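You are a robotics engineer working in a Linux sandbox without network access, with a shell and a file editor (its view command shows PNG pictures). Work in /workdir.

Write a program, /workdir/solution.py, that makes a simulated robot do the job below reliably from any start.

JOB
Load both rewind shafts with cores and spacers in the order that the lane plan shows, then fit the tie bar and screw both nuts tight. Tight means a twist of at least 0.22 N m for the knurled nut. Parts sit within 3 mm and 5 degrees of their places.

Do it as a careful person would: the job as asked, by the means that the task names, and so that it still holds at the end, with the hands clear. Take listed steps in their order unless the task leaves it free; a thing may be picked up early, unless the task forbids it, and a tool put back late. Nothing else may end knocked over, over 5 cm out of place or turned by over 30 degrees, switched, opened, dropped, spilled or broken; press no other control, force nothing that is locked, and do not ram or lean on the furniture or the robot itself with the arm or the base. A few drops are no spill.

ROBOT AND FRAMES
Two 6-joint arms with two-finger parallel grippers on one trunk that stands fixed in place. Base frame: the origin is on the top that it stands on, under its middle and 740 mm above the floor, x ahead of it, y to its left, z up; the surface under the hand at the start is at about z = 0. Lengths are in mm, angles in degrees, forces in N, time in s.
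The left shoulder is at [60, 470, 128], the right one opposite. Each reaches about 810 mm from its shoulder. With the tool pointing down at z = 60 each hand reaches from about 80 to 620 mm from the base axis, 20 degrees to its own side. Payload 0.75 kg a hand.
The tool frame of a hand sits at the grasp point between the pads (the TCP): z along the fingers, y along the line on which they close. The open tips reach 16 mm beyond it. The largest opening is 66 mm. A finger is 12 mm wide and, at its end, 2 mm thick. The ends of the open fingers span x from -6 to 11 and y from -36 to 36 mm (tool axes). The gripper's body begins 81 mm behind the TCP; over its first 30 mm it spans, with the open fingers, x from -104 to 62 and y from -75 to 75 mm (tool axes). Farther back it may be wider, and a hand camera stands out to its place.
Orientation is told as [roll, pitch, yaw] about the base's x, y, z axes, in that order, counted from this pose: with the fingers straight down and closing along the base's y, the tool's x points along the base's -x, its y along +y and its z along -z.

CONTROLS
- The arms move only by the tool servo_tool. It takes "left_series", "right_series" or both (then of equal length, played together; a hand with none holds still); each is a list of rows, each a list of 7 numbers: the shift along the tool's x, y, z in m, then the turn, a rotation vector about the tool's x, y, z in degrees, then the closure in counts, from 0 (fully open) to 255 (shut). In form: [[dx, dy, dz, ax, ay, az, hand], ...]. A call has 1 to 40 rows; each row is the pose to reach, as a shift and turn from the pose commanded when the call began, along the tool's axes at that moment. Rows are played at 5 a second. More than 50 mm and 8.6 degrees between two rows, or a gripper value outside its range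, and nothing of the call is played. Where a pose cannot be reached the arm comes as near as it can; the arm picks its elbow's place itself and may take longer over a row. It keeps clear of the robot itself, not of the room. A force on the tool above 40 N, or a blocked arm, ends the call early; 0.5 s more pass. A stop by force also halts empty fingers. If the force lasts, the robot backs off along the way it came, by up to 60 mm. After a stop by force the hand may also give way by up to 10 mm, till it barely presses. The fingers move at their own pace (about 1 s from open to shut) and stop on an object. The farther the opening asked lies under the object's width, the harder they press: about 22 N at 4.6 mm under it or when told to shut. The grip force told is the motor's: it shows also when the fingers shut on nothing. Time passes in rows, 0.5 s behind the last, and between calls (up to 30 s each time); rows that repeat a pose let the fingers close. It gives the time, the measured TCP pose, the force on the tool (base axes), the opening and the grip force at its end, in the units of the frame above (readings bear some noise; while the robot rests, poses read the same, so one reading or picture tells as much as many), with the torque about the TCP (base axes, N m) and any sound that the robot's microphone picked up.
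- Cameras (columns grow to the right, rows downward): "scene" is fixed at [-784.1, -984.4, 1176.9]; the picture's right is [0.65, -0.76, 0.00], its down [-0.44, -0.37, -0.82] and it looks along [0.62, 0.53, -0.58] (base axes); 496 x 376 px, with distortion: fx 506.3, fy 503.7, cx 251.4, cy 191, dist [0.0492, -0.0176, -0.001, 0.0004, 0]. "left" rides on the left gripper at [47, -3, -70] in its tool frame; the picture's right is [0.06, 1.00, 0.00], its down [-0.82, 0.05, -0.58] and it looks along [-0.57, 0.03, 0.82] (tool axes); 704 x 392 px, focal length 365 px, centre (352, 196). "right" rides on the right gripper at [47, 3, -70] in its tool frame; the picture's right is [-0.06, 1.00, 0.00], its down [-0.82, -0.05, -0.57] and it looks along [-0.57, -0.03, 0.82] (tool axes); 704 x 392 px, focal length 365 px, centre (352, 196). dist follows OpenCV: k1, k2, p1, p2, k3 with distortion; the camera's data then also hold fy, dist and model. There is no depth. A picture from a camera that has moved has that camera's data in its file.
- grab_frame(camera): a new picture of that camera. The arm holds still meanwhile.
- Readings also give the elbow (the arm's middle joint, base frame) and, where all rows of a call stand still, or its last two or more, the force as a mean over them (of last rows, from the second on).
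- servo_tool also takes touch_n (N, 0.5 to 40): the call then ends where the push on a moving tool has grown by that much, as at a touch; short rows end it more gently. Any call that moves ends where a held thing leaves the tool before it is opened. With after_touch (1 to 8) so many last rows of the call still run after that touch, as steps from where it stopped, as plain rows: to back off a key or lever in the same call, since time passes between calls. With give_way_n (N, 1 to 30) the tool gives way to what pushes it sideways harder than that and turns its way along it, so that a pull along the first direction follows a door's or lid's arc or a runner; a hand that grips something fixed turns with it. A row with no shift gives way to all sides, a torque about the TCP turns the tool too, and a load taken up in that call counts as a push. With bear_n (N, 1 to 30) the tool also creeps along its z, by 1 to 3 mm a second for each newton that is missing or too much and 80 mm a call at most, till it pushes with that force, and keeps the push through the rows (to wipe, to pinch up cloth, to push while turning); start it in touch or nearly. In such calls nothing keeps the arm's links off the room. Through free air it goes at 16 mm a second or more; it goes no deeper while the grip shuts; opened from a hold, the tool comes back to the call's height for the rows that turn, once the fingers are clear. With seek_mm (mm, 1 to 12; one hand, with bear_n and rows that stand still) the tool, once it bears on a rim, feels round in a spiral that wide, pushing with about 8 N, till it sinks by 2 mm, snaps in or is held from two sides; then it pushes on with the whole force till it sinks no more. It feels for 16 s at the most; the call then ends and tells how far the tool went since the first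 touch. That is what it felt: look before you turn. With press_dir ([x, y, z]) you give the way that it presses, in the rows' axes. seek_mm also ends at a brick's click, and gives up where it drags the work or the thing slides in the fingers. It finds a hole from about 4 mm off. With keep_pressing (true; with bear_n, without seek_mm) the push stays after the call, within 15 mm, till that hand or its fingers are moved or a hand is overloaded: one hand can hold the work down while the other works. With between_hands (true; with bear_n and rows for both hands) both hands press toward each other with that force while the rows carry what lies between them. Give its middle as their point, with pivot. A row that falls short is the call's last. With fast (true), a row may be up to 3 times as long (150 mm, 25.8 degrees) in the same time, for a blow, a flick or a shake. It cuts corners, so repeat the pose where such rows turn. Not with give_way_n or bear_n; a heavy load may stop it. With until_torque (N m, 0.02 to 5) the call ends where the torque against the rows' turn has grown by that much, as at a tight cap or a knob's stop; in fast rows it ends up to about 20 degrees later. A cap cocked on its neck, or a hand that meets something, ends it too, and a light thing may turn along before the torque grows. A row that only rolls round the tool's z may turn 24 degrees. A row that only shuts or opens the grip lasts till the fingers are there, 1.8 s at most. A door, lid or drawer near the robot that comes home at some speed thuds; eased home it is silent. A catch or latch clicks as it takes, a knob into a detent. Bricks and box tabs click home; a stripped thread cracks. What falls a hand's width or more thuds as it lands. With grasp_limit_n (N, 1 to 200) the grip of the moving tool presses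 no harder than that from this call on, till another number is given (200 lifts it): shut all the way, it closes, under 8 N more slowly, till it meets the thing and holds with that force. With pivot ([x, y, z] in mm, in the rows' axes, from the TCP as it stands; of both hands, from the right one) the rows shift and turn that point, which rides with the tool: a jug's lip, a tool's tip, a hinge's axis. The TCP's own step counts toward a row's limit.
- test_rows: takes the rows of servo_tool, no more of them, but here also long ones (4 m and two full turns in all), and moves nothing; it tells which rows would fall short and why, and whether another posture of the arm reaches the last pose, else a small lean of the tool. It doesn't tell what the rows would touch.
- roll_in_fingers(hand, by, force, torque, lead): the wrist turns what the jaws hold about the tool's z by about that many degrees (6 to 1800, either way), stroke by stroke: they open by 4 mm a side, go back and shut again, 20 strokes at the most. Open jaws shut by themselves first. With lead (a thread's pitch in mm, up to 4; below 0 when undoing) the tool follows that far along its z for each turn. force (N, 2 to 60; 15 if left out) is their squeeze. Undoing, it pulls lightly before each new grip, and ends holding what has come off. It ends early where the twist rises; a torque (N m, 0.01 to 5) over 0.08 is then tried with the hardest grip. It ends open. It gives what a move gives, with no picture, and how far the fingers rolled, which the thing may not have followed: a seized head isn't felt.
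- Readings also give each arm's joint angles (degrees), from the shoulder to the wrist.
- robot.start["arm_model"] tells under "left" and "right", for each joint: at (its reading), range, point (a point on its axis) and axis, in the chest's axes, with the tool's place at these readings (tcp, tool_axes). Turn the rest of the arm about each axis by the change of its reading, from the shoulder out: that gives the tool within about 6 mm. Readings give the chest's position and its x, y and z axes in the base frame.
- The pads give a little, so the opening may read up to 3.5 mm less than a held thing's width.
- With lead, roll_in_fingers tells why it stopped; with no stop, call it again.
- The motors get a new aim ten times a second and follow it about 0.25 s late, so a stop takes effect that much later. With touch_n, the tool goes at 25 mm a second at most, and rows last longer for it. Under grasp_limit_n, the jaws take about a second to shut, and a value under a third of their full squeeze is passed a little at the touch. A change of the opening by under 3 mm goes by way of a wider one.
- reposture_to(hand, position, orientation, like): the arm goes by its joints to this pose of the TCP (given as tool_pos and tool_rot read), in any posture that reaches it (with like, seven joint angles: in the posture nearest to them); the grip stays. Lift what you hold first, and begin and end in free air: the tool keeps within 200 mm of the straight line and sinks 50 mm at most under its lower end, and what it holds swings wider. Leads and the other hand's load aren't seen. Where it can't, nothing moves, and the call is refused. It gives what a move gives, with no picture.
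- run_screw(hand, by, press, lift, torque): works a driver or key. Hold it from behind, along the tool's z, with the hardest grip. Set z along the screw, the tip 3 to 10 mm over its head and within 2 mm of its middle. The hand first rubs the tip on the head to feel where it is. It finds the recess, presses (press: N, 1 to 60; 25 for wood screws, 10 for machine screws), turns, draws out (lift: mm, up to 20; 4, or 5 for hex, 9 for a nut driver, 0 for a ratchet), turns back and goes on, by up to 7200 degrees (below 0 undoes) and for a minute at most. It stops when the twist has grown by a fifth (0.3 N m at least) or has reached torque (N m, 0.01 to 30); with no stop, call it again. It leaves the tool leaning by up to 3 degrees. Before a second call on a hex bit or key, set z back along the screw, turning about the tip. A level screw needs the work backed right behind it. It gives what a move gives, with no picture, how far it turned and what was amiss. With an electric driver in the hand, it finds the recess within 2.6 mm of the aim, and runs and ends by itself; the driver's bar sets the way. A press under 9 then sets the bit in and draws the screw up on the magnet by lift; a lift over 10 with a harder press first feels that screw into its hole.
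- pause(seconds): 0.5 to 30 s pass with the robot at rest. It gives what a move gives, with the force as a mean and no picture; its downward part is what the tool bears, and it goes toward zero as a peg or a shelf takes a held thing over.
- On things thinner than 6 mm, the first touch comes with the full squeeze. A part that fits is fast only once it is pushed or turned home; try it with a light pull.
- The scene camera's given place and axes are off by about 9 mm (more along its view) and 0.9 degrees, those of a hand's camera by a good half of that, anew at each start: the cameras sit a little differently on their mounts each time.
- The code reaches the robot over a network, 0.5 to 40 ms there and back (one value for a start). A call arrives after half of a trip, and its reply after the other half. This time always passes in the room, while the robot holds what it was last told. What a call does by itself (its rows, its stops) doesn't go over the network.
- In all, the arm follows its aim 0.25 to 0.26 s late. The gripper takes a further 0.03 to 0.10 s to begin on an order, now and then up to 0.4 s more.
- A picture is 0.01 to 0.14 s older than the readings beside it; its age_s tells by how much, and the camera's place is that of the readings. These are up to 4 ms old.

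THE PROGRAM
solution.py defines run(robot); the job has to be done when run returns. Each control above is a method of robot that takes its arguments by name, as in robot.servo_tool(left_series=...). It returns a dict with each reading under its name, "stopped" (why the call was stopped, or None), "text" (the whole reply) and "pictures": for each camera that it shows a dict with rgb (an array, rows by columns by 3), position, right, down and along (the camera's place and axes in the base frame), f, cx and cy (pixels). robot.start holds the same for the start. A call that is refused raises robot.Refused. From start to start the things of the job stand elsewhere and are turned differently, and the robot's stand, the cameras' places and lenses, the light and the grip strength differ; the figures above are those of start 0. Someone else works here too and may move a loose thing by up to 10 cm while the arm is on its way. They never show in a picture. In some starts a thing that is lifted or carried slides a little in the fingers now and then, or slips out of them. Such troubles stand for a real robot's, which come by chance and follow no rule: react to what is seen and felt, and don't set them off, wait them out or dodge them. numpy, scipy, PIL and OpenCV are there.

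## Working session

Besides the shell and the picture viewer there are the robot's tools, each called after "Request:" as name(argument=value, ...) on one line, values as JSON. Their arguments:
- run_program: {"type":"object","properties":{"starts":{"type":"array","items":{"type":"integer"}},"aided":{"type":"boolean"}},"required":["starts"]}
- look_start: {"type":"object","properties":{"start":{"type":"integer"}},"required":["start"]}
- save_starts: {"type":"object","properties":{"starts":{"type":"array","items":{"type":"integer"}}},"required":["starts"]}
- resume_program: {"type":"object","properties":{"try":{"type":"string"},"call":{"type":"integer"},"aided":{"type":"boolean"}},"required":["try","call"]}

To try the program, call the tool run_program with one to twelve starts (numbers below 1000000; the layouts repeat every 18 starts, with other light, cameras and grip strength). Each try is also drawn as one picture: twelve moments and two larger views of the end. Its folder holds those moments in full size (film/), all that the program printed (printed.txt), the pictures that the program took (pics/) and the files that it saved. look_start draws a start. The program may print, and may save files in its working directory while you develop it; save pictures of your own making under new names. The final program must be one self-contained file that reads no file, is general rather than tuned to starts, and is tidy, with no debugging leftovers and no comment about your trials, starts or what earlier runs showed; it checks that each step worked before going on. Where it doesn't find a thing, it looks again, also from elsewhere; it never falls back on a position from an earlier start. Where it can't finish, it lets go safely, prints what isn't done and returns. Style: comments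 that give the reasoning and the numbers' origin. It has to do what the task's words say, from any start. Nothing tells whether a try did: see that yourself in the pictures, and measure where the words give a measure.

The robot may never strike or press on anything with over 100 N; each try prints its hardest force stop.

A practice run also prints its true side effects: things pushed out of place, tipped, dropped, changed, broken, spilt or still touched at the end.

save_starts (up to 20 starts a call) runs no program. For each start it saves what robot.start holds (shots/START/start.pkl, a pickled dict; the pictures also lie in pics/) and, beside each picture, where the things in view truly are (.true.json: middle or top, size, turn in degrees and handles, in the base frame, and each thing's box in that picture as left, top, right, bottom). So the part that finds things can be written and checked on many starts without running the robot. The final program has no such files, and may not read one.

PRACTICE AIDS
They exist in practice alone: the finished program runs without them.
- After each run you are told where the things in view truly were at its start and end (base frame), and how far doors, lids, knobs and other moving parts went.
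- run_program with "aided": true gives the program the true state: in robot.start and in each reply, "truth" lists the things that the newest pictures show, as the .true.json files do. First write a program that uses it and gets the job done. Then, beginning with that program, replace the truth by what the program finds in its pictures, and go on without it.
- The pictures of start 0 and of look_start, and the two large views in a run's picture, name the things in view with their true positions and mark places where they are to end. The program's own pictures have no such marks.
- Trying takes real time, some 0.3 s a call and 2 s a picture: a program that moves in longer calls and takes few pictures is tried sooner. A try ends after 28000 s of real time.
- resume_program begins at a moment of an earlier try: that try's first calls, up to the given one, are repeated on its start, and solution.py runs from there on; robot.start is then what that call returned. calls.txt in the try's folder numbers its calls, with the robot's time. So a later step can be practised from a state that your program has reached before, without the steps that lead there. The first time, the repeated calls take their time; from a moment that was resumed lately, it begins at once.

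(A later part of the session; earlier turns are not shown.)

```bash
cd /workdir; wc -l src/*.py; cat src/10_head.py src/20_kin.py src/40_world.py
```

```text
   59 src/10_head.py
  138 src/20_kin.py
  258 src/30_see.py
  250 src/40_world.py
  289 src/50_arm.py
  520 src/60_job.py
 1514 total
"""Load two rewind shafts by the lane plan, fit the tie bar and tighten both nuts.

The arms' readings are off by degrees, so the program first surveys the table with both hand
cameras and fits each arm's errors to the round parts that it sees. All later moves go through
that fit. Every part is looked at again just before it is gripped, measured in the fingers
before it is fitted, and checked once it has been let go.

Lengths are in mm and angles in degrees, in the base frame unless said otherwise.
"""
import itertools
from collections import Counter, namedtuple
from contextlib import suppress
from functools import cache, partial

import cv2
import numpy as np
from numpy.linalg import norm
from scipy.ndimage import gaussian_filter1d
from scipy.optimize import least_squares
from scipy.spatial.transform import Rotation

# ---------------------------------------------------------------------------------------------
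# The things of the job, as measured in the hand cameras' pictures
# ---------------------------------------------------------------------------------------------

# A round thing's outline: a tube with these radii and this height, whose foot lies at `foot`.
Round = namedtuple('Round', 'name colour outer inner height foot')
CORES = {h: Round(f'core {h} mm', 'brown', 23.5, 19.6, h, 0) for h in (15, 22, 30)}
SPACERS = {colour: Round(f'spacer {h} mm', colour, 26.0, 19.6, h, 0)
           for colour, h in (('yellow', 15), ('blue', 22), ('red', 30))}
NUT = Round('nut', 'black', 18.0, 0, 12, 5)            # the knurled head, on a 5 mm hub
COLLARS = {'A': Round('collar A', 'green', 34.0, 0, 6, 14),
           'B': Round('collar B', 'black', 34.0, 0, 6, 14)}
HOLE = Round('tie bar', 'hole', 6.0, 0, 0, 12)         # the bar is found by its two holes
ROUNDS = [*CORES.values(), *SPACERS.values(), NUT, HOLE, *COLLARS.values()]

SHAFT_PITCH = 116.0                # between the shafts, and between the bar's holes
CHAMFER = 1.2                      # at both ends of a ring's bore
SEAT_Z, SHAFT_TOP_Z, STUD_TOP_Z = 20.0, 124.0, 147.5
PLATE_HALF, PLATE_Z = (115.0, 55.0), 14.0
BAR_HALF = np.array([84.0, 17.0, 6.0])
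THREAD_LEAD = 1.5                  # M10
THREAD_START_Z, NUT_SEAT_Z = 144.5, 136.0  # a nut's foot when set on its stud, and on the bar
BOARD_LEAN = 27.0                  # the lane plan and the leaflet lean back from the upright
HEADER_WIDTH, HEADER_Z = 148.0, 29.0       # the field under the lane plan's first column
COLUMN_PITCH, PLAN_SCALE = 165.0, 1.65     # a ring is drawn 1.65 times as high as it is

X, Y, Z = np.eye(3)
ALL_ROUND = range(-180, 180, 5)


class Trouble(Exception):
    """A step did not work."""


class Slipped(Trouble):
    """The part is no longer between the fingers."""


# ---------------------------------------------------------------------------------------------
# Geometry and kinematics
# ---------------------------------------------------------------------------------------------

# Link sizes from robot.start["arm_model"]. The left arm is the right one's mirror image.
SIDES = ('left', 'right')
MIRROR = {'left': -1, 'right': 1}
SHOULDER = {'left': np.array([60.0, 470.0, 128.0]), 'right': np.array([60.0, -470.0, 128.0])}
UPPER_ARM = np.array([59.55, 0.0, 300.0])
FOREARM, WRIST_TO_TCP = 300.0, 199.7
JOINT_LOW = np.array([-170, -95, 26, -170, 10, -168])      # some degrees inside the true ranges,
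JOINT_HIGH = np.array([170, 66, 168, 170, 122, 168])       # and short of a stretched elbow
FINGERS_DOWN = np.diag([-1.0, 1.0, -1.0])


def turn(axis, degrees):
    """Matrix of a turn about a unit axis; an array of angles gives an array of matrices."""
    angle = np.radians(degrees)[..., None, None]
    cross = np.array([[0, -axis[2], axis[1]], [axis[2], 0, -axis[0]], [-axis[1], axis[0], 0]])
    return np.eye(3) + np.sin(angle) * cross + (1 - np.cos(angle)) * (cross @ cross)


def from_rotvec(degrees):
    return cv2.Rodrigues(np.radians(np.array(degrees, float)))[0]


def to_rotvec(matrix):
    return Rotation.from_matrix(matrix).as_rotvec(degrees=True)


def unit(vector):
    return vector / norm(vector, axis=-1, keepdims=True)


def bearing(vector):
    return np.degrees(np.arctan2(vector[1], vector[0]))


def wrapped(degrees, period=360):
    return (degrees + period / 2) % period - period / 2


def at_height(place, z):
    return np.array([place[0], place[1], z], float)


def hand_axes(yaw, lean=0.0):
    """Tool axes with the camera looking toward `yaw` and the fingers leaning that way."""
    return turn(Z, yaw) @ turn(Y, -lean) @ FINGERS_DOWN


def link_frames(side, q):
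    """Places of the elbow and the wrist, and the axes after each joint, for angles (..., 6)."""
    m = MIRROR[side]
    frames = [np.eye(3)]
    for i, axis in enumerate((m * Z, Y, Y, m * Z, Y, m * Z)):
        frames.append(frames[-1] @ turn(axis, q[..., i]))
    elbow = SHOULDER[side] + frames[2] @ UPPER_ARM
    return elbow, elbow + FOREARM * frames[3][..., 2], frames[1:]


def forward(side, q):
    """The TCP's place and axes as the robot reads them."""
    _, wrist, frames = link_frames(side, q)
    return wrist + WRIST_TO_TCP * frames[5][..., 2], frames[5]


def inverse(side, place, axes):
    """Joint angles for a pose as read, elbow up. Out of reach, the arm comes out stretched."""
    m = MIRROR[side]
    wrist = place - WRIST_TO_TCP * axes[:, 2] - SHOULDER[side]
    span, upper = norm(wrist), norm(UPPER_ARM)
    crank = np.degrees(np.arctan2(UPPER_ARM[0], UPPER_ARM[2]))
    bend, lift = np.degrees(np.arccos(np.clip(
        [(span ** 2 - upper ** 2 - FOREARM ** 2) / (2 * upper * FOREARM),
         (span ** 2 + upper ** 2 - FOREARM ** 2) / (2 * upper * span)], -1, 1)))
    waist = bearing(wrist)
    shoulder = np.degrees(np.arctan2(norm(wrist[:2]), wrist[2])) - lift - crank
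    elbow = bend + crank
    rest = (turn(Z, waist) @ turn(Y, shoulder + elbow)).T @ axes
    return np.array([m * waist, shoulder, elbow, m * bearing(rest[:, 2]),
                     np.degrees(np.arccos(np.clip(rest[2, 2], -1, 1))),
                     m * bearing([-rest[2, 0], rest[2, 1]])])


def reachable(q, beyond=0):
    return bool(np.all((q >= JOINT_LOW - beyond) & (q <= JOINT_HIGH + beyond)))


class ArmErrors:
    """How an arm and its camera truly stand against their readings; `World.adjust` fits it."""

    # Expected size of each value: the joints' zeros (the wrist's give the 2 to 6 degrees that
    # the task tells of), their sag per 100 mm of the hand's lever, the stand's shift and tilt,
    # and the camera's shift and turn on its mount.
    SPREAD = np.array([0.6, 0.4, 0.6, 2.5, 2.5, 2.5, 0.03, 0.08, 0.2, 0.2,
                       5, 3, 1, 0.3, 0.3, 3.5, 3.5, 5.5, 0.4, 0.4, 0.4])

    def __init__(self, side, camera_place, camera_axes, values=None):
        self.side, self.given_mount = side, (camera_place, camera_axes)
        self.values = np.zeros(len(self.SPREAD)) if values is None else values
        self.zeros, self.sag, self.shift, tilt, moved, turned = np.split(
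            self.values, [6, 10, 13, 15, 18])
        self.tilt = from_rotvec([*tilt, 0])
        self.mount = camera_place + moved, from_rotvec(turned) @ camera_axes   # tool frame

    def changed(self, step):
        return ArmErrors(self.side, *self.given_mount, self.values + step)

    def joint_errors(self, q):
        elbow, wrist, frames = link_frames(self.side, q)
        hand = wrist + 85 * frames[5][..., 2]               # about the hand's centre of mass
        joints = ((SHOULDER[self.side], frames[1][..., 1], 400), (elbow, frames[2][..., 1], 280),
                  (wrist, frames[3][..., 2], 0), (wrist, frames[4][..., 1], 0))
        errors = np.zeros(np.shape(q)) + self.zeros
        for i, (point, axis, usual) in enumerate(joints):
            arm = hand - point
            lever = arm[..., 0] * axis[..., 1] - arm[..., 1] * axis[..., 0]
            errors[..., i + 1] += self.sag[i] * (lever - usual) / 100
        return errors

    def tool(self, q):
        """The TCP's true place and axes at these joint readings."""
        place, axes = forward(self.side, q + self.joint_errors(q))
        foot = SHOULDER[self.side]
        return foot + self.shift + (place - foot) @ self.tilt.T, self.tilt @ axes

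    def camera(self, q):
        place, axes = self.tool(q)
        return place + axes @ self.mount[0], axes @ self.mount[1]

    def joints(self, place, axes):
        """The joint readings at which the TCP truly has this pose."""
        foot = SHOULDER[self.side]
        q = inverse(self.side, foot + (place - foot - self.shift) @ self.tilt, self.tilt.T @ axes)
        return q - self.joint_errors(q - self.zeros)


# ---------------------------------------------------------------------------------------------
# What is known of the table
# ---------------------------------------------------------------------------------------------

# The corners of the open fingertips in the tool's frame, in the order of `fingertip_corners`.
FINGERTIPS = np.array([[x, y, 16.3] for y in (-33, 33) for x in (8.7, -1.7)])

# A loose part, the yaws at which a hand can grip it, and the round things that it is known by.
Part = namedtuple('Part', 'kind place yaws things')
# Something in the way: a box turned by `yaw`, grown sideways by `radius`, from the table to `top`.
Block = namedtuple('Block', 'place radius top half yaw', defaults=((0, 0), 0))


def lengthwise(a, b):
    yaw = bearing(a.place - b.place)
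    return yaw, yaw + 180


def distance(block, points):
    flat = np.abs((points[..., :2] - block.place) @ turn(Z, block.yaw)[:2, :2]) - block.half
    return np.maximum(norm(np.maximum(flat, 0), axis=-1) - block.radius, points[..., 2] - block.top)


class Thing:
    """A round thing at one place. Once it has been moved, it is a new Thing."""

    def __init__(self):
        self.place, self.kind, self.there = np.zeros(2), None, True
        self.sightings, self.support = [], Counter()

    def add(self, seen, place):
        """The kind is the one whose outline has most support over all sightings."""
        self.sightings.append(seen)
        self.place = self.place + (place - self.place) / len(self.sightings)
        self.support.update({kind: fit.support for kind, fit in seen.fits.items()})
        self.kind = max(self.support, key=self.support.get)

    @property
    def centre(self):
        return at_height(self.place, self.kind.foot + self.kind.height / 2)


class World:
    """The things on the table and both arms' errors, fitted together to all sightings."""

    def __init__(self, start):
        self.errors, self.fingers, self.fingertips, self.things = {}, {}, {}, []
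        self.collars, self.fitted = {}, []         # `fitted` holds blocks for the bar and the nuts
        for side in SIDES:
            place, axes = read_pose(start, side)
            picture = start['pictures'][side]
            view = np.column_stack([picture[name] for name in ('right', 'down', 'along')])
            self.errors[side] = ArmErrors(side, (picture['position'] - place) @ axes, axes.T @ view)

    def camera(self, shot):
        return self.errors[shot.side].camera(shot.q)

    def present(self, kind=None):
        return [thing for thing in self.things if thing.there and kind in (None, thing.kind)]

    def calibrate(self, shots):
        """Find the things and the arms' errors from the survey's pictures."""
        for side in SIDES:
            own = [shot for shot in shots if shot.side == side]
            # What is dark in nearly all pictures is a finger.
            grey = np.percentile([shot.image.mean(2) for shot in own], 85, axis=0)
            self.fingers[side] = cv2.dilate((grey < 0.5).astype(np.uint8), np.ones((3, 3))) > 0
            corners = fingertip_corners(grey.astype(np.float32))
            if corners is not None:
                self.fingertips[side] = own[0].rays(corners)[:, :2]
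        # At first the places are off by centimetres, and only the things' known heights are
        # used. Then sightings are joined, ever more strictly as the fit gets better.
        for slack, distances in ((0.3, (0, 35, 20)), (0.1, (12, 8))):
            seen = [one for shot in shots for one in self.sightings(shot, slack)]
            for within in distances:
                self.things = []
                for one in seen:
                    self.join(one, within)
                self.adjust()
        self.things = [thing for thing in self.things if len(thing.sightings) > 1]
        pairs = self.pairs(*COLLARS.values())
        self.collars = dict(zip(COLLARS, pairs[0])) if pairs else {}

    def pairs(self, first, second):
        """Pairs of things as far apart as the shafts, the best seen first."""
        pairs = [(a, b) for a in self.present(first) for b in self.present(second)
                 if abs(norm(a.place - b.place) - SHAFT_PITCH) < 3]
        return sorted(pairs, key=lambda pair: -min(len(thing.sightings) for thing in pair))

    def parts(self, kind):
        """The loose parts of a kind. If no core seems of this height, those that nearly do."""
        if kind is HOLE:
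            return [Part(kind, (a.place + b.place) / 2, lengthwise(a, b), (a, b))
                    for a, b in self.pairs(HOLE, HOLE)]
        things = self.present(kind) or [thing for thing in self.present()
                                        if thing.support[kind] > 0.5 * thing.support[thing.kind]]
        return [Part(kind, thing.place, ALL_ROUND, (thing,)) for thing in things]

    def take_in(self, shot):
        """Add what a picture taken with the hand open shows. Gives the things seen."""
        seen = []
        for one in self.sightings(shot):
            kind, place = self.locate(one)
            if kind in COLLARS.values() or distance(self.plate(), at_height(place, 0)) > 12:
                seen.append(self.join(one, 3))
        # Where two things overlap, the less well seen one comes from a half hidden outline.
        false = {a for a, b in itertools.permutations(self.present(), 2)
                 if norm(a.place - b.place) < a.kind.outer + b.kind.outer - 5
                 and a.support[a.kind] < b.support[b.kind] and a not in self.collars.values()}
        self.things = [thing for thing in self.things if thing not in false]
        self.adjust()
        return [thing for thing in seen if thing not in false]

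    def forget(self, things):
        """These are no longer there, but their sightings still tell of the arms' errors."""
        for thing in things:
            thing.there = thing in self.collars.values()

    def sightings(self, shot, slack=0.1):
        return shot.sightings(*self.camera(shot), self.fingers[shot.side], slack)

    def locate(self, seen):
        """What a sighting most likely shows, and where on the table."""
        kind = max(seen.fits, key=lambda kind: seen.fits[kind].support)
        camera, axes = self.camera(seen)
        ray = axes @ seen.fits[kind].centre
        return kind, (camera + ray * (kind.foot + kind.height / 2 - camera[2]) / ray[2])[:2]

    def join(self, seen, within):
        """Add a sighting to the thing that it shows, or to a new one."""
        kind, place = self.locate(seen)
        near = [thing for thing in self.present()
                if norm(thing.place - place) < within and thing.kind.outer == kind.outer
                and thing.kind.colour == kind.colour]
        if not near:
            near = [Thing()]
            self.things += near
        near[0].add(seen, place)
        return near[0]

    def adjust(self):
        """Gauss-Newton on both arms' errors and all places, with little weight on outliers."""
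        size = len(ArmErrors.SPREAD)
        kinds = [thing.kind for thing in self.things]
        centres = np.array([thing.centre for thing in self.things])
        prior = np.r_[np.tile(ArmErrors.SPREAD ** -2.0, 2), np.full(2 * len(centres), 1e-6)]
        for limit in (30, 10, 5, 3, 3, 3):
            normal, pull = np.diag(prior), np.zeros(len(prior))
            for number, side in enumerate(SIDES):
                own, errors = slice(number * size, (number + 1) * size), self.errors[side]
                rows = [(i, seen.q, *seen.fits[kinds[i]][:2]) for i, thing in enumerate(self.things)
                        for seen in thing.sightings if seen.side == side and kinds[i] in seen.fits]
                if not rows:
                    raise Trouble(f'the {side} camera shows none of the parts')
                which, q, measured, weights = map(np.array, zip(*rows))

                def misses(errors, shift=0):
                    camera, axes = errors.camera(q)
                    expected = np.einsum('ni,nij->nj', centres[which] + shift - camera, axes)
                    return np.vstack([np.einsum('nij,nj->ni', weights, expected - measured),
                                      self.fingertip_misses(errors)])

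                now = misses(errors)
                slopes = np.zeros((*now.shape, len(normal)))
                slopes[..., own] = np.stack([misses(errors.changed(step)) - now
                                             for step in np.eye(size) / 100], axis=-1) * 100
                for k, shift in enumerate((X, Y)):
                    slopes[range(len(which)), :, 2 * size + 2 * which + k] = (
                        misses(errors, shift) - now)[:len(which)]
                trust = 1 / np.hypot(1, norm(now, axis=1, keepdims=True) / limit)
                slopes = (slopes * trust[..., None]).reshape(now.size, -1)
                normal += slopes.T @ slopes
                pull += slopes.T @ (now * trust).ravel()
                pull[own] += errors.values / ArmErrors.SPREAD ** 2
                self.last = getattr(self, 'last', {}); self.last[side] = (which, now)  # DEV
            step = -np.linalg.solve(normal, pull)
            self.normal = normal  # DEV
            for side, change in zip(SIDES, step[:2 * size].reshape(2, -1)):
                self.errors[side] = self.errors[side].changed(change)
            centres[:, :2] += step[2 * size:].reshape(-1, 2)
        for thing, centre in zip(self.things, centres):
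            thing.place = centre[:2]

    def fingertip_misses(self, errors):
        """The fingertips tie the camera to the tool. They show to about 0.002 radians."""
        if errors.side not in self.fingertips:
            return np.zeros((0, 3))
        tips = (FINGERTIPS - errors.mount[0]) @ errors.mount[1]
        misses = tips[:, :2] / tips[:, 2:] - self.fingertips[errors.side]
        return np.c_[misses / 0.002, np.zeros(len(tips))]

    def plate(self):
        a, b = self.collars.values()
        return Block((a.place + b.place) / 2, 0, PLATE_Z, PLATE_HALF, lengthwise(a, b)[0])

    def blocks(self, but=()):
        """All that a hand must keep off, but for these things."""
        mast = Block((0, 0), 50, 130), Block((-15, 0), 35, 600)
        blocks = [self.plate(), *self.fitted, *mast]
        for side in SIDES:
            blocks += [Block(SHOULDER[side][:2], 112, 20), Block(SHOULDER[side][:2], 85, 170)]
        for collar in self.collars.values():
            blocks += [Block(collar.place, 26, SHAFT_TOP_Z), Block(collar.place, 10, STUD_TOP_Z)]
        for bar in self.parts(HOLE):
            if bar.things[0] not in but:
                blocks.append(Block(bar.place, 0, HOLE.foot, BAR_HALF[:2], bar.yaws[0]))
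        return blocks + [Block(thing.place, thing.kind.outer, thing.kind.foot + thing.kind.height)
                         for thing in self.present() if thing not in but]


def find_header(world, shots):
    """The middle of the lane plan's green "SHAFT A" field, and the yaw that faces the board."""
    best, found = 60, None
    for shot in shots:
        place, axes = world.camera(shot)
        edges = outline(shot.image, shot.masks['green'])
        for blob in np.unique(edges.blob):
            rays = shot.rays(edges.points[edges.blob == blob]) @ axes.T
            flat = place[:2] + rays[:, :2] / rays[:, 2:] * (HEADER_Z - place[2])
            middle, sides, angle = cv2.minAreaRect(flat.astype(np.float32))
            miss = abs(max(sides) - HEADER_WIDTH - 10)       # the slanting view adds some length
            if miss < best and 25 < min(sides) < 70 and rays[:, 2].max() < 0:
                yaw = wrapped(angle + 90 * (sides[0] > sides[1]), 180)
                best, found = miss, (at_height(middle, HEADER_Z), yaw)
    return found


def read_lanes(shot, camera, header, yaw):
    """The rings of each shaft from the bottom up. None unless both columns fill their shafts."""
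    _, left, up = (turn(Z, yaw) @ turn(Y, BOARD_LEAN)).T
    rise, aside = np.mgrid[5:215, -60:61:2]
    names = ['brown', *SPACERS]
    lanes = {}
    for name, column in (('A', 0), ('B', -COLUMN_PITCH)):
        shown = shot.colours_at(header + rise[..., None] * up + (column + aside[..., None]) * left,
                                *camera)
        shares = np.array([shown[colour].mean(1) for colour in names])
        rows = np.flatnonzero(shares.max(0) > 0.15)
        lanes[name] = []
        for colour, field in itertools.groupby(rows, key=lambda row: shares[:, row].argmax()):
            height = (np.ptp(list(field)) + 1) / PLAN_SCALE
            if height > 8:
                lanes[name].append(SPACERS.get(names[colour])
                                   or CORES[min(CORES, key=lambda h: abs(h - height))])
                dbg(name, names[colour], height)  # DEV
        if abs(sum(ring.height for ring in lanes[name]) - (SHAFT_TOP_Z - SEAT_Z)) > 2:
            return None
    return lanes
```

```bash
cd /workdir; cat src/50_arm.py
```

```text
# ---------------------------------------------------------------------------------------------
# Moving an arm
# ---------------------------------------------------------------------------------------------

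OPEN, SHUT, WIDEST, FULL_SQUEEZE = 0, 255, 66.0, 200
PINCH = np.array([3.5, 0.0, 15.0])     # the fingers toe in, so they grip here, at their tips
ON_AXIS = PINCH * Z                    # beside it, on the axis about which the wrist rolls
LOOK_Z = 42.0
TRAVEL_Z = 195.0                       # the tallest ring then hangs 28 mm over the studs


def grip_width(kind):
    return 2 * (BAR_HALF[1] if kind is HOLE else kind.outer)


def opening_for(kind):
    """7 mm of air on each side of the part, which is all that the widest one leaves."""
    return grip_width(kind) + 14


def centre_height(kind):
    return BAR_HALF[2] if kind is HOLE else kind.foot + kind.height / 2


def joint_lag(side, q, heading=0):
    """By how much the joints come to rest off their commands, as the readings show it.

    They hang under the arm's weight, and friction holds them back against the way they last
    went. At the shoulder both grow with the reach, to a centimetre at the hand.
    """
    reach = norm((link_frames(side, q)[1] - SHOULDER[side])[:2]) / 100
    hang = np.array([0, 0.36 * reach - 0.3, 0.55, 0, -0.15, 0])
    return hang - heading * np.array([0.13, 0.2 * reach + 0.15, 0.4, 0.1, 0.18, 0.18])


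class Arm:
    """One arm, moved by joint angles, with its sag and friction allowed for."""

    def __init__(self, robot, side, world):
        self.robot, self.side, self.world = robot, side, world
        self.heading = np.zeros(6)         # which way each joint last went, from -1 to 1
        self.extra_lag = np.zeros(6)       # what the last free moves showed beyond `joint_lag`
        self.doubt = 0.0                   # 1 when a stop has just left the command unknown
        self.closure, self.holding, self.grip = OPEN, None, None
        self.read(robot.start)
        self.command = self.q - joint_lag(side, self.q)

    def read(self, reply):
        self.reply = reply
        self.q = inverse(self.side, *read_pose(reply, self.side))
        self.gap = reply[f'{self.side}_finger_gap']

    @property
    def errors(self):
        return self.world.errors[self.side]

    def pose(self, point=PINCH):
        """Where this point of the tool truly is, and the tool's axes."""
        place, axes = self.errors.tool(self.q)
        return place + axes @ point, axes

    @property
    def foot(self):
        """The middle of the held part's underside, in the tool's frame."""
        return self.grip.centre - centre_height(self.holding) * Z @ hand_axes(0, self.grip.lean)

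    def outward(self, place):
        return bearing(place[:2] - SHOULDER[self.side][:2])

    def joints(self, place, axes, point=PINCH):
        return self.errors.joints(place - axes @ point, axes)

    def send(self, rows, command, **options):
        """Play rows that lead to this joint command. False if the call ended early."""
        rows = [[*map(float, row), self.closure] for row in rows]
        self.read(self.robot.servo_tool(**{f'{self.side}_series': rows}, **options))
        whole = not self.reply['stopped'] and 'out of reach' not in self.reply['text']
        if not whole: dbg('STOPPED', [l for l in self.reply['text'].split('\n') if not l.startswith(('left_', 'right_', 'chest', 'time')) and 'joints allow' not in l])  # DEV
        self.command = np.array(command)
        if not whole:
            self.command, self.doubt = self.q - joint_lag(self.side, self.q) - self.extra_lag, 1.0
        # The pads give, so the opening may read 3.5 mm under the part's width.
        if self.holding and not -5.5 < self.gap - grip_width(self.holding) < 2:
            dbg('SLIPPED', self.holding.name, self.gap, self.pose()[0])  # DEV
            self.release()
            raise Slipped('a part slipped out of the fingers')
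        return whole

    def rows(self, commands):
        """Joint commands as shifts and turns from the pose commanded now."""
        place, axes = forward(self.side, self.command)
        places, turns = forward(self.side, np.array(commands))
        return np.c_[(places - place) @ axes / 1000, to_rotvec(axes.T @ turns)]

    def follow(self, path, speed=35.0, free=True):
        """Go through these joint angles at `speed` mm a row. False if it was stopped."""
        stops, last = [self.command], self.q
        for q in path:
            self.heading = np.clip(self.heading + (q - last) / 0.04, -1, 1)
            stops.append(q - joint_lag(self.side, q, self.heading) - self.extra_lag)
            last = q
        stops = np.clip(stops, JOINT_LOW - 6, JOINT_HIGH + 3)
        places, turns = forward(self.side, stops)
        angles = norm(to_rotvec(turns[:-1].transpose(0, 2, 1) @ turns[1:]), axis=1)
        # A row may turn 8.6 degrees. The last rows are short, so that nothing overshoots.
        cost = np.r_[0, np.cumsum(np.maximum(norm(np.diff(places, axis=0), axis=1) / speed,
                                             angles / 7.5) + 1e-6)]
        steps = np.r_[np.ones(int(cost[-1])), 0.7, 0.35, 0.1, 0]
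        marks = np.cumsum(steps) / steps.sum() * cost[-1]
        rows = np.array([np.interp(marks, cost, column) for column in stops.T]).T
        # 22 rows keep a call's rotation vectors under half a turn.
        for part in np.array_split(rows, -(-len(rows) // 22)):
            if not self.send(self.rows(part), part[-1]):
                return False
        if free:
            self.command += 0.6 * self.doubt * (self.q - last)
            self.extra_lag += 0.6 * (1 - self.doubt) * (self.q - last)
            self.doubt *= 0.8
        return True

    def line(self, start, end, point=PINCH):
        """Joint angles along the straight line between two poses, every 5 mm or 3 degrees."""
        turned = to_rotvec(end[1] @ start[1].T)
        count = int(max(norm(end[0] - start[0]) / 5, norm(turned) / 3)) + 2
        return [self.joints(start[0] + share * (end[0] - start[0]),
                            from_rotvec(share * turned) @ start[1], point)
                for share in np.linspace(0, 1, count)[1:]]

    def move(self, place, axes=None, point=PINCH, speed=25.0, free=True):
        """Bring a point of the tool straight to a place; with no axes the hand doesn't turn."""
        start = self.pose(point)
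        end = place, start[1] if axes is None else axes
        return self.follow(self.line(start, end, point), speed, free)

    def eased(self, place, axes, point=PINCH, elbow=28):
        """These axes, leaning outward as far as it takes to keep the elbow's angle at a place."""
        across = unit(np.cross(place - SHOULDER[self.side], Z))
        for _ in range(80):
            if self.joints(place, axes, point)[2] < elbow:
                axes = turn(across, 0.5) @ axes
        return axes

    def aloft(self, place, axes):
        """This pose at travelling height."""
        place = at_height(place, max(place[2], TRAVEL_Z))
        return place, self.eased(place, axes, elbow=35)

    def travel(self, place, axes):
        """Go up, over the shafts and straight down to a pose. False if it was stopped."""
        start, over = self.aloft(*self.pose()), self.aloft(place, axes)
        path, end = self.line(self.pose(), start), self.joints(*over)
        for q in np.linspace(path[-1], end, int(np.abs(end - path[-1]).max() / 3) + 2)[1:]:
            tcp, turned = self.errors.tool(q)
            dip = max(TRAVEL_Z - (tcp + turned @ PINCH)[2], 0)
            path.append(self.errors.joints(tcp + dip * Z, turned))
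        axes = self.eased(place, axes, elbow=JOINT_LOW[2])
        return self.follow(path) and (place[2] >= TRAVEL_Z or self.move(place, axes))

    def settle(self, place, axes, point=PINCH, aside=0.5, above=3.0):
        """Bring a point of the tool to a place, to within `aside` sideways and `above` in height.

        The shoulder sticks most, so where a slight tilt of the hand will do, it is left alone.
        """
        def misses(q):
            tcp, turned = self.errors.tool(q)
            return (np.r_[tcp + turned @ point - place, to_rotvec(turned @ axes.T)]
                    / (aside, aside, above, 1, 1, aside))

        lag_before, too_high = self.extra_lag.copy(), 0
        for n in range(14):
            now = misses(self.q)
            dbg('  settle', n, now * (aside, aside, above, 1, 1, aside), self.extra_lag, self.q[2].round())  # DEV
            if max(norm(now[:2]), *abs(now)) < max(1, n / 4):      # ask less of joints that stick
                return True
            too_high = too_high + 1 if n and now[2] * above > 6.5 else 0
            if too_high == 2:                      # it rests on something: don't press
                self.extra_lag = lag_before
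                return False
            free = np.delete(np.eye(6), 1, axis=0) / 10
            slopes = np.column_stack([misses(self.q + step) - now for step in free])
            q = self.q - np.linalg.lstsq(slopes, now, rcond=None)[0] @ free
            if not (self.follow([q]) if abs(misses(q)).max() < 0.7 and abs(q - self.q).max() < 1.5
                    else self.move(place, axes, point, speed=15)):
                return False
        return False

    @property
    def rolled(self):
        """The last joint's angle, clockwise when the fingers point down."""
        return MIRROR[self.side] * self.q[5]

    @property
    def twist(self):
        """The torque with which the hand turns what it holds clockwise, in N m."""
        return -np.dot(self.reply[f'{self.side}_moment'], forward(self.side, self.q)[1][:, 2])

    def roll(self, by, step=24.0, **options):
        """Turn the last joint alone, `step` degrees a row. False if it was stopped."""
        rows = np.linspace(0, by * np.eye(6)[5], int(abs(by) / step) + 2)[1:]
        self.heading[5] = np.sign(MIRROR[self.side] * by)
        return self.send(rows, self.command + MIRROR[self.side] * rows[-1], **options)

    def grasp(self, kind, foot, squeeze):
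        """Shut on a part whose foot is at this place. That takes up to two seconds."""
        self.closure, self.holding = SHUT, kind
        self.send(np.zeros((8, 6)), self.command, grasp_limit_n=squeeze)
        tcp, axes = self.pose(np.zeros(3))
        centre = (foot + centre_height(kind) * Z - tcp) @ axes
        dbg('gripped', self.gap, self.reply[f'{self.side}_grip_force'], centre)  # DEV
        self.grip = Grip(centre * (1, 0, 1), np.degrees(np.arctan2(-axes[2, 0], -axes[2, 2])))

    def open_to(self, opening):
        """The fingers take this opening during the next move."""
        self.closure, self.holding = round(SHUT * (1 - opening / WIDEST)), None

    def release(self, opening=WIDEST):
        self.open_to(opening)
        self.send(np.zeros((6, 6)), self.command)

    def clear_of_itself(self, place, axes):
        """Whether the robot will let the pinch come here, with 6 mm to spare toward its base."""
        q = self.joints(place + 6 * unit(at_height(SHOULDER[self.side] - place, 0)), axes)
        rows = [[*row, self.closure] for row in self.rows([q]).tolist()]
        return "robot's body" not in self.robot.test_rows(**{f'{self.side}_series': rows})['text']

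    def shoot(self):
        pictures = self.robot.grab_frame(camera=self.side)['pictures']
        return Shot(self.side, self.q, pictures[self.side])


def read_pose(reply, side):
    angles = Rotation.from_euler('xyz', reply[f'{side}_tool_rot'], degrees=True)
    return np.array(reply[f'{side}_tool_pos']), angles.as_matrix() @ FINGERS_DOWN


# ---------------------------------------------------------------------------------------------
# Choosing how a hand stands
# ---------------------------------------------------------------------------------------------

@cache
def hand_points(opening):
    """Points all over the hand, from the pinch, in the tool's axes."""
    points = []
    for low, high in (((-22, -75, -111), (22, 75, -81)),        # the fingers' rail
                      ((-33, -40, -200), (33, 40, -81)),        # the motor and the wrist
                      ((-104, -21, -140), (-33, 21, -100)),     # the bracket in front
                      ((33, -10, -90), (62, 10, -68))):         # the camera
        points += itertools.product(*(np.linspace(a, b, int((b - a) / 16) + 2)
                                      for a, b in zip(low, high)))
    for z in np.linspace(-80, 16, 9):                           # the fingers taper to their tips
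        back, front, thick = (np.interp(z, (-40, 16), ends)
                              for ends in ((-25, -3), (25, 10), (24, 3)))
        faces = opening / 2 + np.array([0, thick])
        points += itertools.product(np.linspace(back, front, 3), [*faces, *-faces], [z])
    return np.array(points) - PINCH


def looking_place(place, yaw, lean):
    """Where the pinch waits for a last look: over all parts, and back so that all of it shows."""
    back = 8 + (LOOK_Z - place[2]) * np.tan(np.radians(lean))
    return at_height(place, LOOK_Z) - back * turn(Z, yaw) @ X


def stances(arm, places, yaws, lean, blocks, opening=WIDEST):
    """Costs and yaws, best first, with which the pinch reaches these places (the lowest first)."""
    # The boards stand at least 50 mm behind any part, and lean away from it.
    board_x = max(places[0][0] + 48, 470)
    blocks = [block for block in blocks if distance(block, at_height(places[0], 0)) < 220]
    found = []
    for yaw in yaws:
        axes = hand_axes(yaw, lean)
        postures = [arm.joints(place, axes) for place in places]
        if not all(map(reachable, postures)):
            continue
        points = places[0] + hand_points(opening) @ axes.T
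        if places[0][2] < LOOK_Z:
            looking = looking_place(places[0], yaw, lean) + hand_points(WIDEST) @ axes.T
            points = np.vstack([points, looking])
        before_boards = ([board_x, 0, 0] - points) @ turn(Y, BOARD_LEAN)[:, 0]
        room = np.min([before_boards, *(distance(block, points) for block in blocks)])
        _, _, elbow, twist, pitch, roll = postures[-1]
        if room > 2:
            # An upright hand, joints far from their ends and 22 mm of room cost nothing.
            cost = (abs(lean) / 8 + max(55 - elbow, 0) / 8 + abs(twist) / 30 + (roll / 120) ** 2
                    + max(pitch - 112, 30 - pitch, 0) / 5 + max(22 - room, 0) ** 3 / 600)
            found.append((cost, yaw))
    return sorted(found)
```

```bash
cd /workdir; sed -n 1,290p src/60_job.py
```

```text
# ---------------------------------------------------------------------------------------------
# The job
# ---------------------------------------------------------------------------------------------

# Where the left hand looks from (x, y, z, yaw, lean); the right hand does the mirror image. The
# views cover all that an arm reaches twice over, and turn the wrist enough to show its errors.
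SURVEY = ((340, 360, 290, -150, 0), (380, 180, 290, -135, 0), (320, 240, 290, -75, -12),
          (180, 270, 290, -90, -12), (290, 130, 200, -55, 20), (330, 90, 200, -100, 0),
          (200, 120, 290, -15, -12), (180, 240, 290, 0, -12), (300, 270, 250, 0, 15),
          (340, 150, 290, 70, -12), (320, 200, 290, 95, -12), (260, 510, 290, -30, -12))
PARKED = (260, 510, 290, -30, -12)
LEANS = range(-24, 41, 4)
DETOUR_COST = 10       # of putting a part down on its way, in the units of `best_stance`
ATTEMPTS = 8
LIGHT_SQUEEZE = 7      # N; a card core gives 0.1 mm a newton, and has 1.2 mm of play on its shaft
LOWEST_PINCH = STUD_TOP_Z - 88     # any lower over a shaft, the stud would meet the palm
# Where to aim on each try at a stud. A nut or the bar finds it from under a millimetre off.
NUDGES = 0.8 * np.array([(0, 0), (0, 0), (1, 0), (-1, 0), (0, 1), (0, -1), (1, 1), (-1, -1)])
STROKE = 155           # the wrist rolls 175 degrees either way
# N m as read. The 0.22 asked are sure from ENOUGH on: friction and noise add 0.05 each. Drawing
# the stack together takes up to 0.75, so clearly more than that means that the nut is hard home.
SNUG, ENOUGH, HOME = 0.12, 0.32, 0.85


def grip_height(kind):
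    """The pinch's height over a part's foot: deep enough to hold, and clear of the table."""
    return 4.0 if kind is HOLE else 8.0 if kind is NUT else max(kind.height - 14.0, 6.0)


def squeeze_for(kind):
    return LIGHT_SQUEEZE if kind in CORES.values() else FULL_SQUEEZE


def is_tight(twists):
    """Whether a nut is home. A weak grip slips there: twenty more steps bring no more twist."""
    steady = np.convolve(twists, (0.5, 0.5))
    return steady.max() > (ENOUGH if len(twists) - steady.argmax() > 20 else HOME)


class Job:
    def __init__(self, robot):
        self.robot = robot
        self.world = World(robot.start)
        self.arms = [Arm(robot, side, self.world) for side in SIDES]
        self.arm = self.arms[1]                    # the one at work; the other one is parked
        self.missed = np.full(2, np.inf)           # where a part last failed to show from near by

    # ----- Looking -----

    def use(self, arm):
        if arm is not self.arm:
            self.view(*PARKED)
            arm.read(self.arm.reply)
            self.arm = arm

    def nearest_arm(self, place):
        return min(self.arms, key=lambda arm: norm(place[:2] - SHOULDER[arm.side][:2]))

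    def go(self, place, axes):
        if not (self.arm.travel(place, axes) or self.arm.travel(place, axes)):
            raise Trouble(f'the {self.arm.side} arm was stopped on its way')

    def view(self, x, y, z, yaw, lean):
        own = -MIRROR[self.arm.side]
        self.go(np.array([x, own * y, z], float), hand_axes(own * yaw, lean))

    def survey(self, aside=0):
        """Pictures of the whole table; `aside` turns all views by that many degrees."""
        for arm in self.arms:
            self.use(arm)
            for x, y, z, yaw, lean in SURVEY:
                self.view(x, y, z, yaw + aside, lean)
                yield arm.shoot()

    def get_bearings(self):
        """Survey the table and read the lane plan."""
        shots = []
        for aside in (0, 15, -15):
            shots += self.survey(aside)
            self.world.calibrate(shots)
            header = find_header(self.world, shots)
            if self.world.collars and header:
                break
        else:
            raise Trouble('the shafts or the lane plan are not to be seen')
        dbg([(t.kind.name, t.place.round(1).tolist(), len(t.sightings)) for t in self.world.things])  # DEV
        for back, aside in ((290, 0), (250, 30), (320, -30)):
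            middle, yaw = header
            place = at_height(middle + turn(Z, yaw) @ (-back, aside - COLUMN_PITCH / 2, 0), 250)
            self.use(self.nearest_arm(place))
            self.go(place, hand_axes(yaw, 17))
            shots.append(self.arm.shoot())
            header = find_header(self.world, shots)
            lanes = read_lanes(shots[-1], self.world.camera(shots[-1]), *header)
            if lanes:
                return lanes
        raise Trouble('the lane plan could not be read')

    def look(self):
        return self.world.take_in(self.arm.shoot())

    def look_everywhere(self, aside):
        self.world.forget(self.world.things)
        for shot in self.survey(aside):
            self.world.take_in(shot)

    def search(self, kind, near):
        """Look all round a place till a part of this kind shows that wasn't known."""
        known, outward = set(self.world.things), self.arm.outward(near)
        for yaw in outward + np.array([0, 35, -35, 90, -90]):
            for back, lean in ((120, -5), (190, 5)):
                place, axes = at_height(near, 270) - back * turn(Z, yaw) @ X, hand_axes(yaw, lean)
                if reachable(self.arm.joints(place, axes)) and 130 < place[0] < 470:
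                    self.go(place, axes)
                    self.look()
                    break
            if any(set(part.things) - known for part in self.world.parts(kind)):
                return

    # ----- Fetching a part -----

    def plan(self, kind, goal, yaws):
        """The cheapest way, if any, to take such a part: (part, arm, yaw, lean, yaw at the goal).

        `goal` lists the places that the pinch must then reach, at one of `yaws`. The yaw at the
        goal is None where the part must first be put down nearer to it.
        """
        options = []
        for arm, lean in itertools.product(self.arms, LEANS):
            if kind is NUT:                        # the wrist will turn it, so no lean will do
                direct = lean == 0 and arm is self.nearest_arm(goal[0])
                ways = [(0, arm.outward(goal[0]))] if direct else []
            else:
                ways = stances(arm, goal, yaws, lean, self.goal_blocks(goal[0]))
            onward, goal_yaw = min([*ways, (DETOUR_COST, None)], key=lambda way: way[0])
            for part in self.world.parts(kind):
                places = [at_height(part.place, z) for z in (grip_height(kind), LOOK_Z)]
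                doubt = 2 / min(len(thing.sightings) for thing in part.things)
                ways = stances(arm, places, part.yaws, lean, self.world.blocks(but=part.things),
                               opening_for(kind))
                options += [(cost + onward + doubt, part, arm, yaw, lean, goal_yaw)
                            for cost, yaw in ways]
        for _, part, arm, yaw, lean, goal_yaw in sorted(options, key=lambda option: option[0]):
            dbg('plan', kind.name, _, part.place, arm.side, yaw, lean, goal_yaw)  # DEV
            if arm.clear_of_itself(at_height(part.place, grip_height(kind)), hand_axes(yaw, lean)):
                return part, arm, yaw, lean, goal_yaw
        return None

    def goal_blocks(self, place):
        """What is in the way at a place on the fixture. The fingers pass the shaft under them."""
        return [block for block in self.world.blocks()
                if norm(block.place - place[:2]) > 5 or block.top == STUD_TOP_Z]

    def install(self, kind, goal, yaws, fit):
        """Fetch a part and let `fit(yaw)` fit it. If that fails, put it down and take it anew."""
        other_views = [10, -10]
        for _ in range(ATTEMPTS):
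            while not (plan := self.plan(kind, goal, yaws)):
                if not other_views:
                    raise Trouble(f'no {kind.name} lies where a hand can take it')
                self.look_everywhere(other_views.pop())
            part, arm, yaw, lean, goal_yaw = plan
            self.use(arm)
            if not self.pick(part, yaw, lean):
                continue
            if goal_yaw is not None:
                self.go(at_height(goal[0], TRAVEL_Z), hand_axes(goal_yaw, lean))
                if fit(goal_yaw):
                    return
            self.search(kind, self.put_down(goal[0]))
        raise Trouble(f'the {kind.name} does not go on')

    def pick(self, part, yaw, lean):
        """Grip a part where it lies. False if it has been moved or the hand doesn't get there."""
        arm, kind, axes = self.arm, part.kind, hand_axes(yaw, lean)
        top = kind.foot + kind.height
        self.go(looking_place(at_height(part.place, grip_height(kind)), yaw, lean), axes)
        seen = [thing for thing in self.look() if thing in part.things]
        if seen and seen[0].kind is not kind:
            return False
        # The light may hide a part from near by. If it has shown there again since, it is there.
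        if not seen and norm(part.place - self.missed) > 5:
            self.missed = part.place
            dbg('NOT THERE', [(t.kind.name, t.place) for t in self.world.things[-2:]])  # DEV
            self.world.forget(part.things)
            if all(norm(other.place - part.place) > 130 for other in self.world.parts(kind)):
                self.search(kind, part.place)
            return False
        middle = at_height(np.mean([thing.place for thing in part.things], axis=0), 0)
        # A nut has to lie on the axis about which the wrist will turn it.
        point, aside = (ON_AXIS, 0.5) if kind is NUT else (PINCH, 1)
        arm.open_to(opening_for(kind))
        if not (arm.settle(middle + (top + 10) * Z, axes, point, 2, 4)
                and arm.settle(middle + grip_height(kind) * Z, axes, point, aside, 1.5)):
            arm.open_to(WIDEST)
            return False
        self.world.forget(part.things)
        arm.grasp(kind, middle, squeeze_for(kind))
        return True

    def put_down(self, goal):
        """Put the held part on a free spot where the arm nearest to `goal` can take it upright."""
        arm, kind, blocks = self.arm, self.arm.holding, self.world.blocks()
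        taker, lean = self.nearest_arm(goal), arm.grip.lean
        options = []
        for spot in itertools.product(range(130, 420, 25), range(-300, 301, 25)):
            places = [at_height(spot, z) for z in (grip_height(kind), 60)]
            ends = places[0] + np.outer((-60, 0, 60), Y) * (kind is HOLE)
            room = min(distance(block, ends).min() for block in blocks)
            if room > 40 and taker.joints(places[1], hand_axes(0))[2] > 40:
                options.append((norm(places[0] - goal) / 10 - min(room, 75), places))
        for _, places in sorted(options, key=lambda option: option[0]):
            ways = stances(arm, places, (-90, 90) if kind is HOLE else ALL_ROUND, lean, blocks)
            cost, yaw = min(ways, default=(np.inf, None))
            if cost < abs(lean) / 8 + 4 and arm.clear_of_itself(places[0], hand_axes(yaw, lean)):
                break
        else:
            raise Trouble(f'there is no room to put the {kind.name} down')
        place = at_height(places[0], 0)
        dbg('put down', place, yaw)  # DEV
        self.go(place + 55 * Z, hand_axes(yaw, lean))
        self.line_up(yaw, place + 20 * Z, aside=3)
        self.lower(place + max(PINCH[2] + 3 - arm.foot[2], 0) * Z, 5)      # the tips may be lowest
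        arm.release()
        return place

    # ----- Handling the held part -----

    def measure(self):
        """See how the part lies in the fingers now. False if it should show but doesn't."""
        arm, grip = self.arm, self.arm.grip
        camera, view = arm.errors.mount
        axes = hand_axes(-grip.skew, grip.lean).T
        off = arm.shoot().fit_part(arm.holding, (grip.centre - camera) @ view, view.T @ axes)
        if off is not None:
            arm.grip = Grip(grip.centre + axes @ off[:3], grip.lean + off[3], grip.skew + off[4])
        return off is not None or arm.holding is NUT       # a nut may not show against the bar

    def line_up(self, yaw, place, aside=0.6):
        """Hold the part level with its foot at a place. It may slide, so look after each move."""
        arm = self.arm
        self.measure()
        for _ in range(4):
            axes = hand_axes(yaw - arm.grip.skew, arm.grip.lean)
            if arm.holding is NUT and place[2] > SHAFT_TOP_Z:      # the stud will level it
                axes = arm.eased(place, hand_axes(yaw), arm.foot)
            if not (reachable(arm.joints(place, axes, arm.foot), beyond=2)
                    and arm.settle(place, axes, arm.foot, aside)):
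                dbg('NO LINE UP', arm.joints(place, axes, arm.foot))  # DEV
                break
            before = arm.grip
            if self.measure() and norm(np.hstack(arm.grip) - np.hstack(before)) < 1.2:
                return True
        return False

    def lower(self, place, speed):
        """Take the held part's foot to a place. Gives by how much it stays above that."""
        arm = self.arm
        arm.move(place, None, arm.foot, speed, free=False)
        dbg('lowered', place[2], arm.pose(arm.foot)[0] - place, arm.gap, [(t['centre'], t['tilt']) for t in arm.reply.get('truth', []) if norm(t['centre'] - arm.pose(arm.grip.centre)[0]) < 14])  # DEV
        return arm.pose(arm.foot)[0][2] - place[2]

    def ease_on(self, place, most):
        """Push the held part to a place. False if it sticks, or tips by over `most` degrees."""
        level = self.arm.grip.lean
        for beyond in (4, 10):                     # the soft arm pushes with about 2 N a mm
            there = self.lower(place - beyond * Z, 3) < beyond
            if not self.measure() or abs(self.arm.grip.lean - level) > most:
                dbg('TIPPED', self.arm.grip.lean - level)  # DEV
                return False
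            if there:
                return True
        return False

    # ----- Rings -----

    def load_ring(self, kind, collar, foot):
        """Put a ring on a shaft, with its foot at the height `foot`."""
        lowest = max(foot + 1.5, LOWEST_PINCH - grip_height(kind))
        goal = [at_height(collar.place, z) for z in (lowest + grip_height(kind), STUD_TOP_Z)]
        height = None
        for attempt in range(ATTEMPTS):
            with suppress(Slipped):                # it may well have slipped onto its shaft
                if height is None:
                    self.install(kind, goal, ALL_ROUND, partial(self.slide_on, collar, lowest))
                else:
                    self.free_ring(kind, at_height(collar.place, height), 45 * (-1) ** attempt)
            last_held = self.arm.pose()[0]
            height = self.ring_height(kind, collar, foot)
            if height is None:
```

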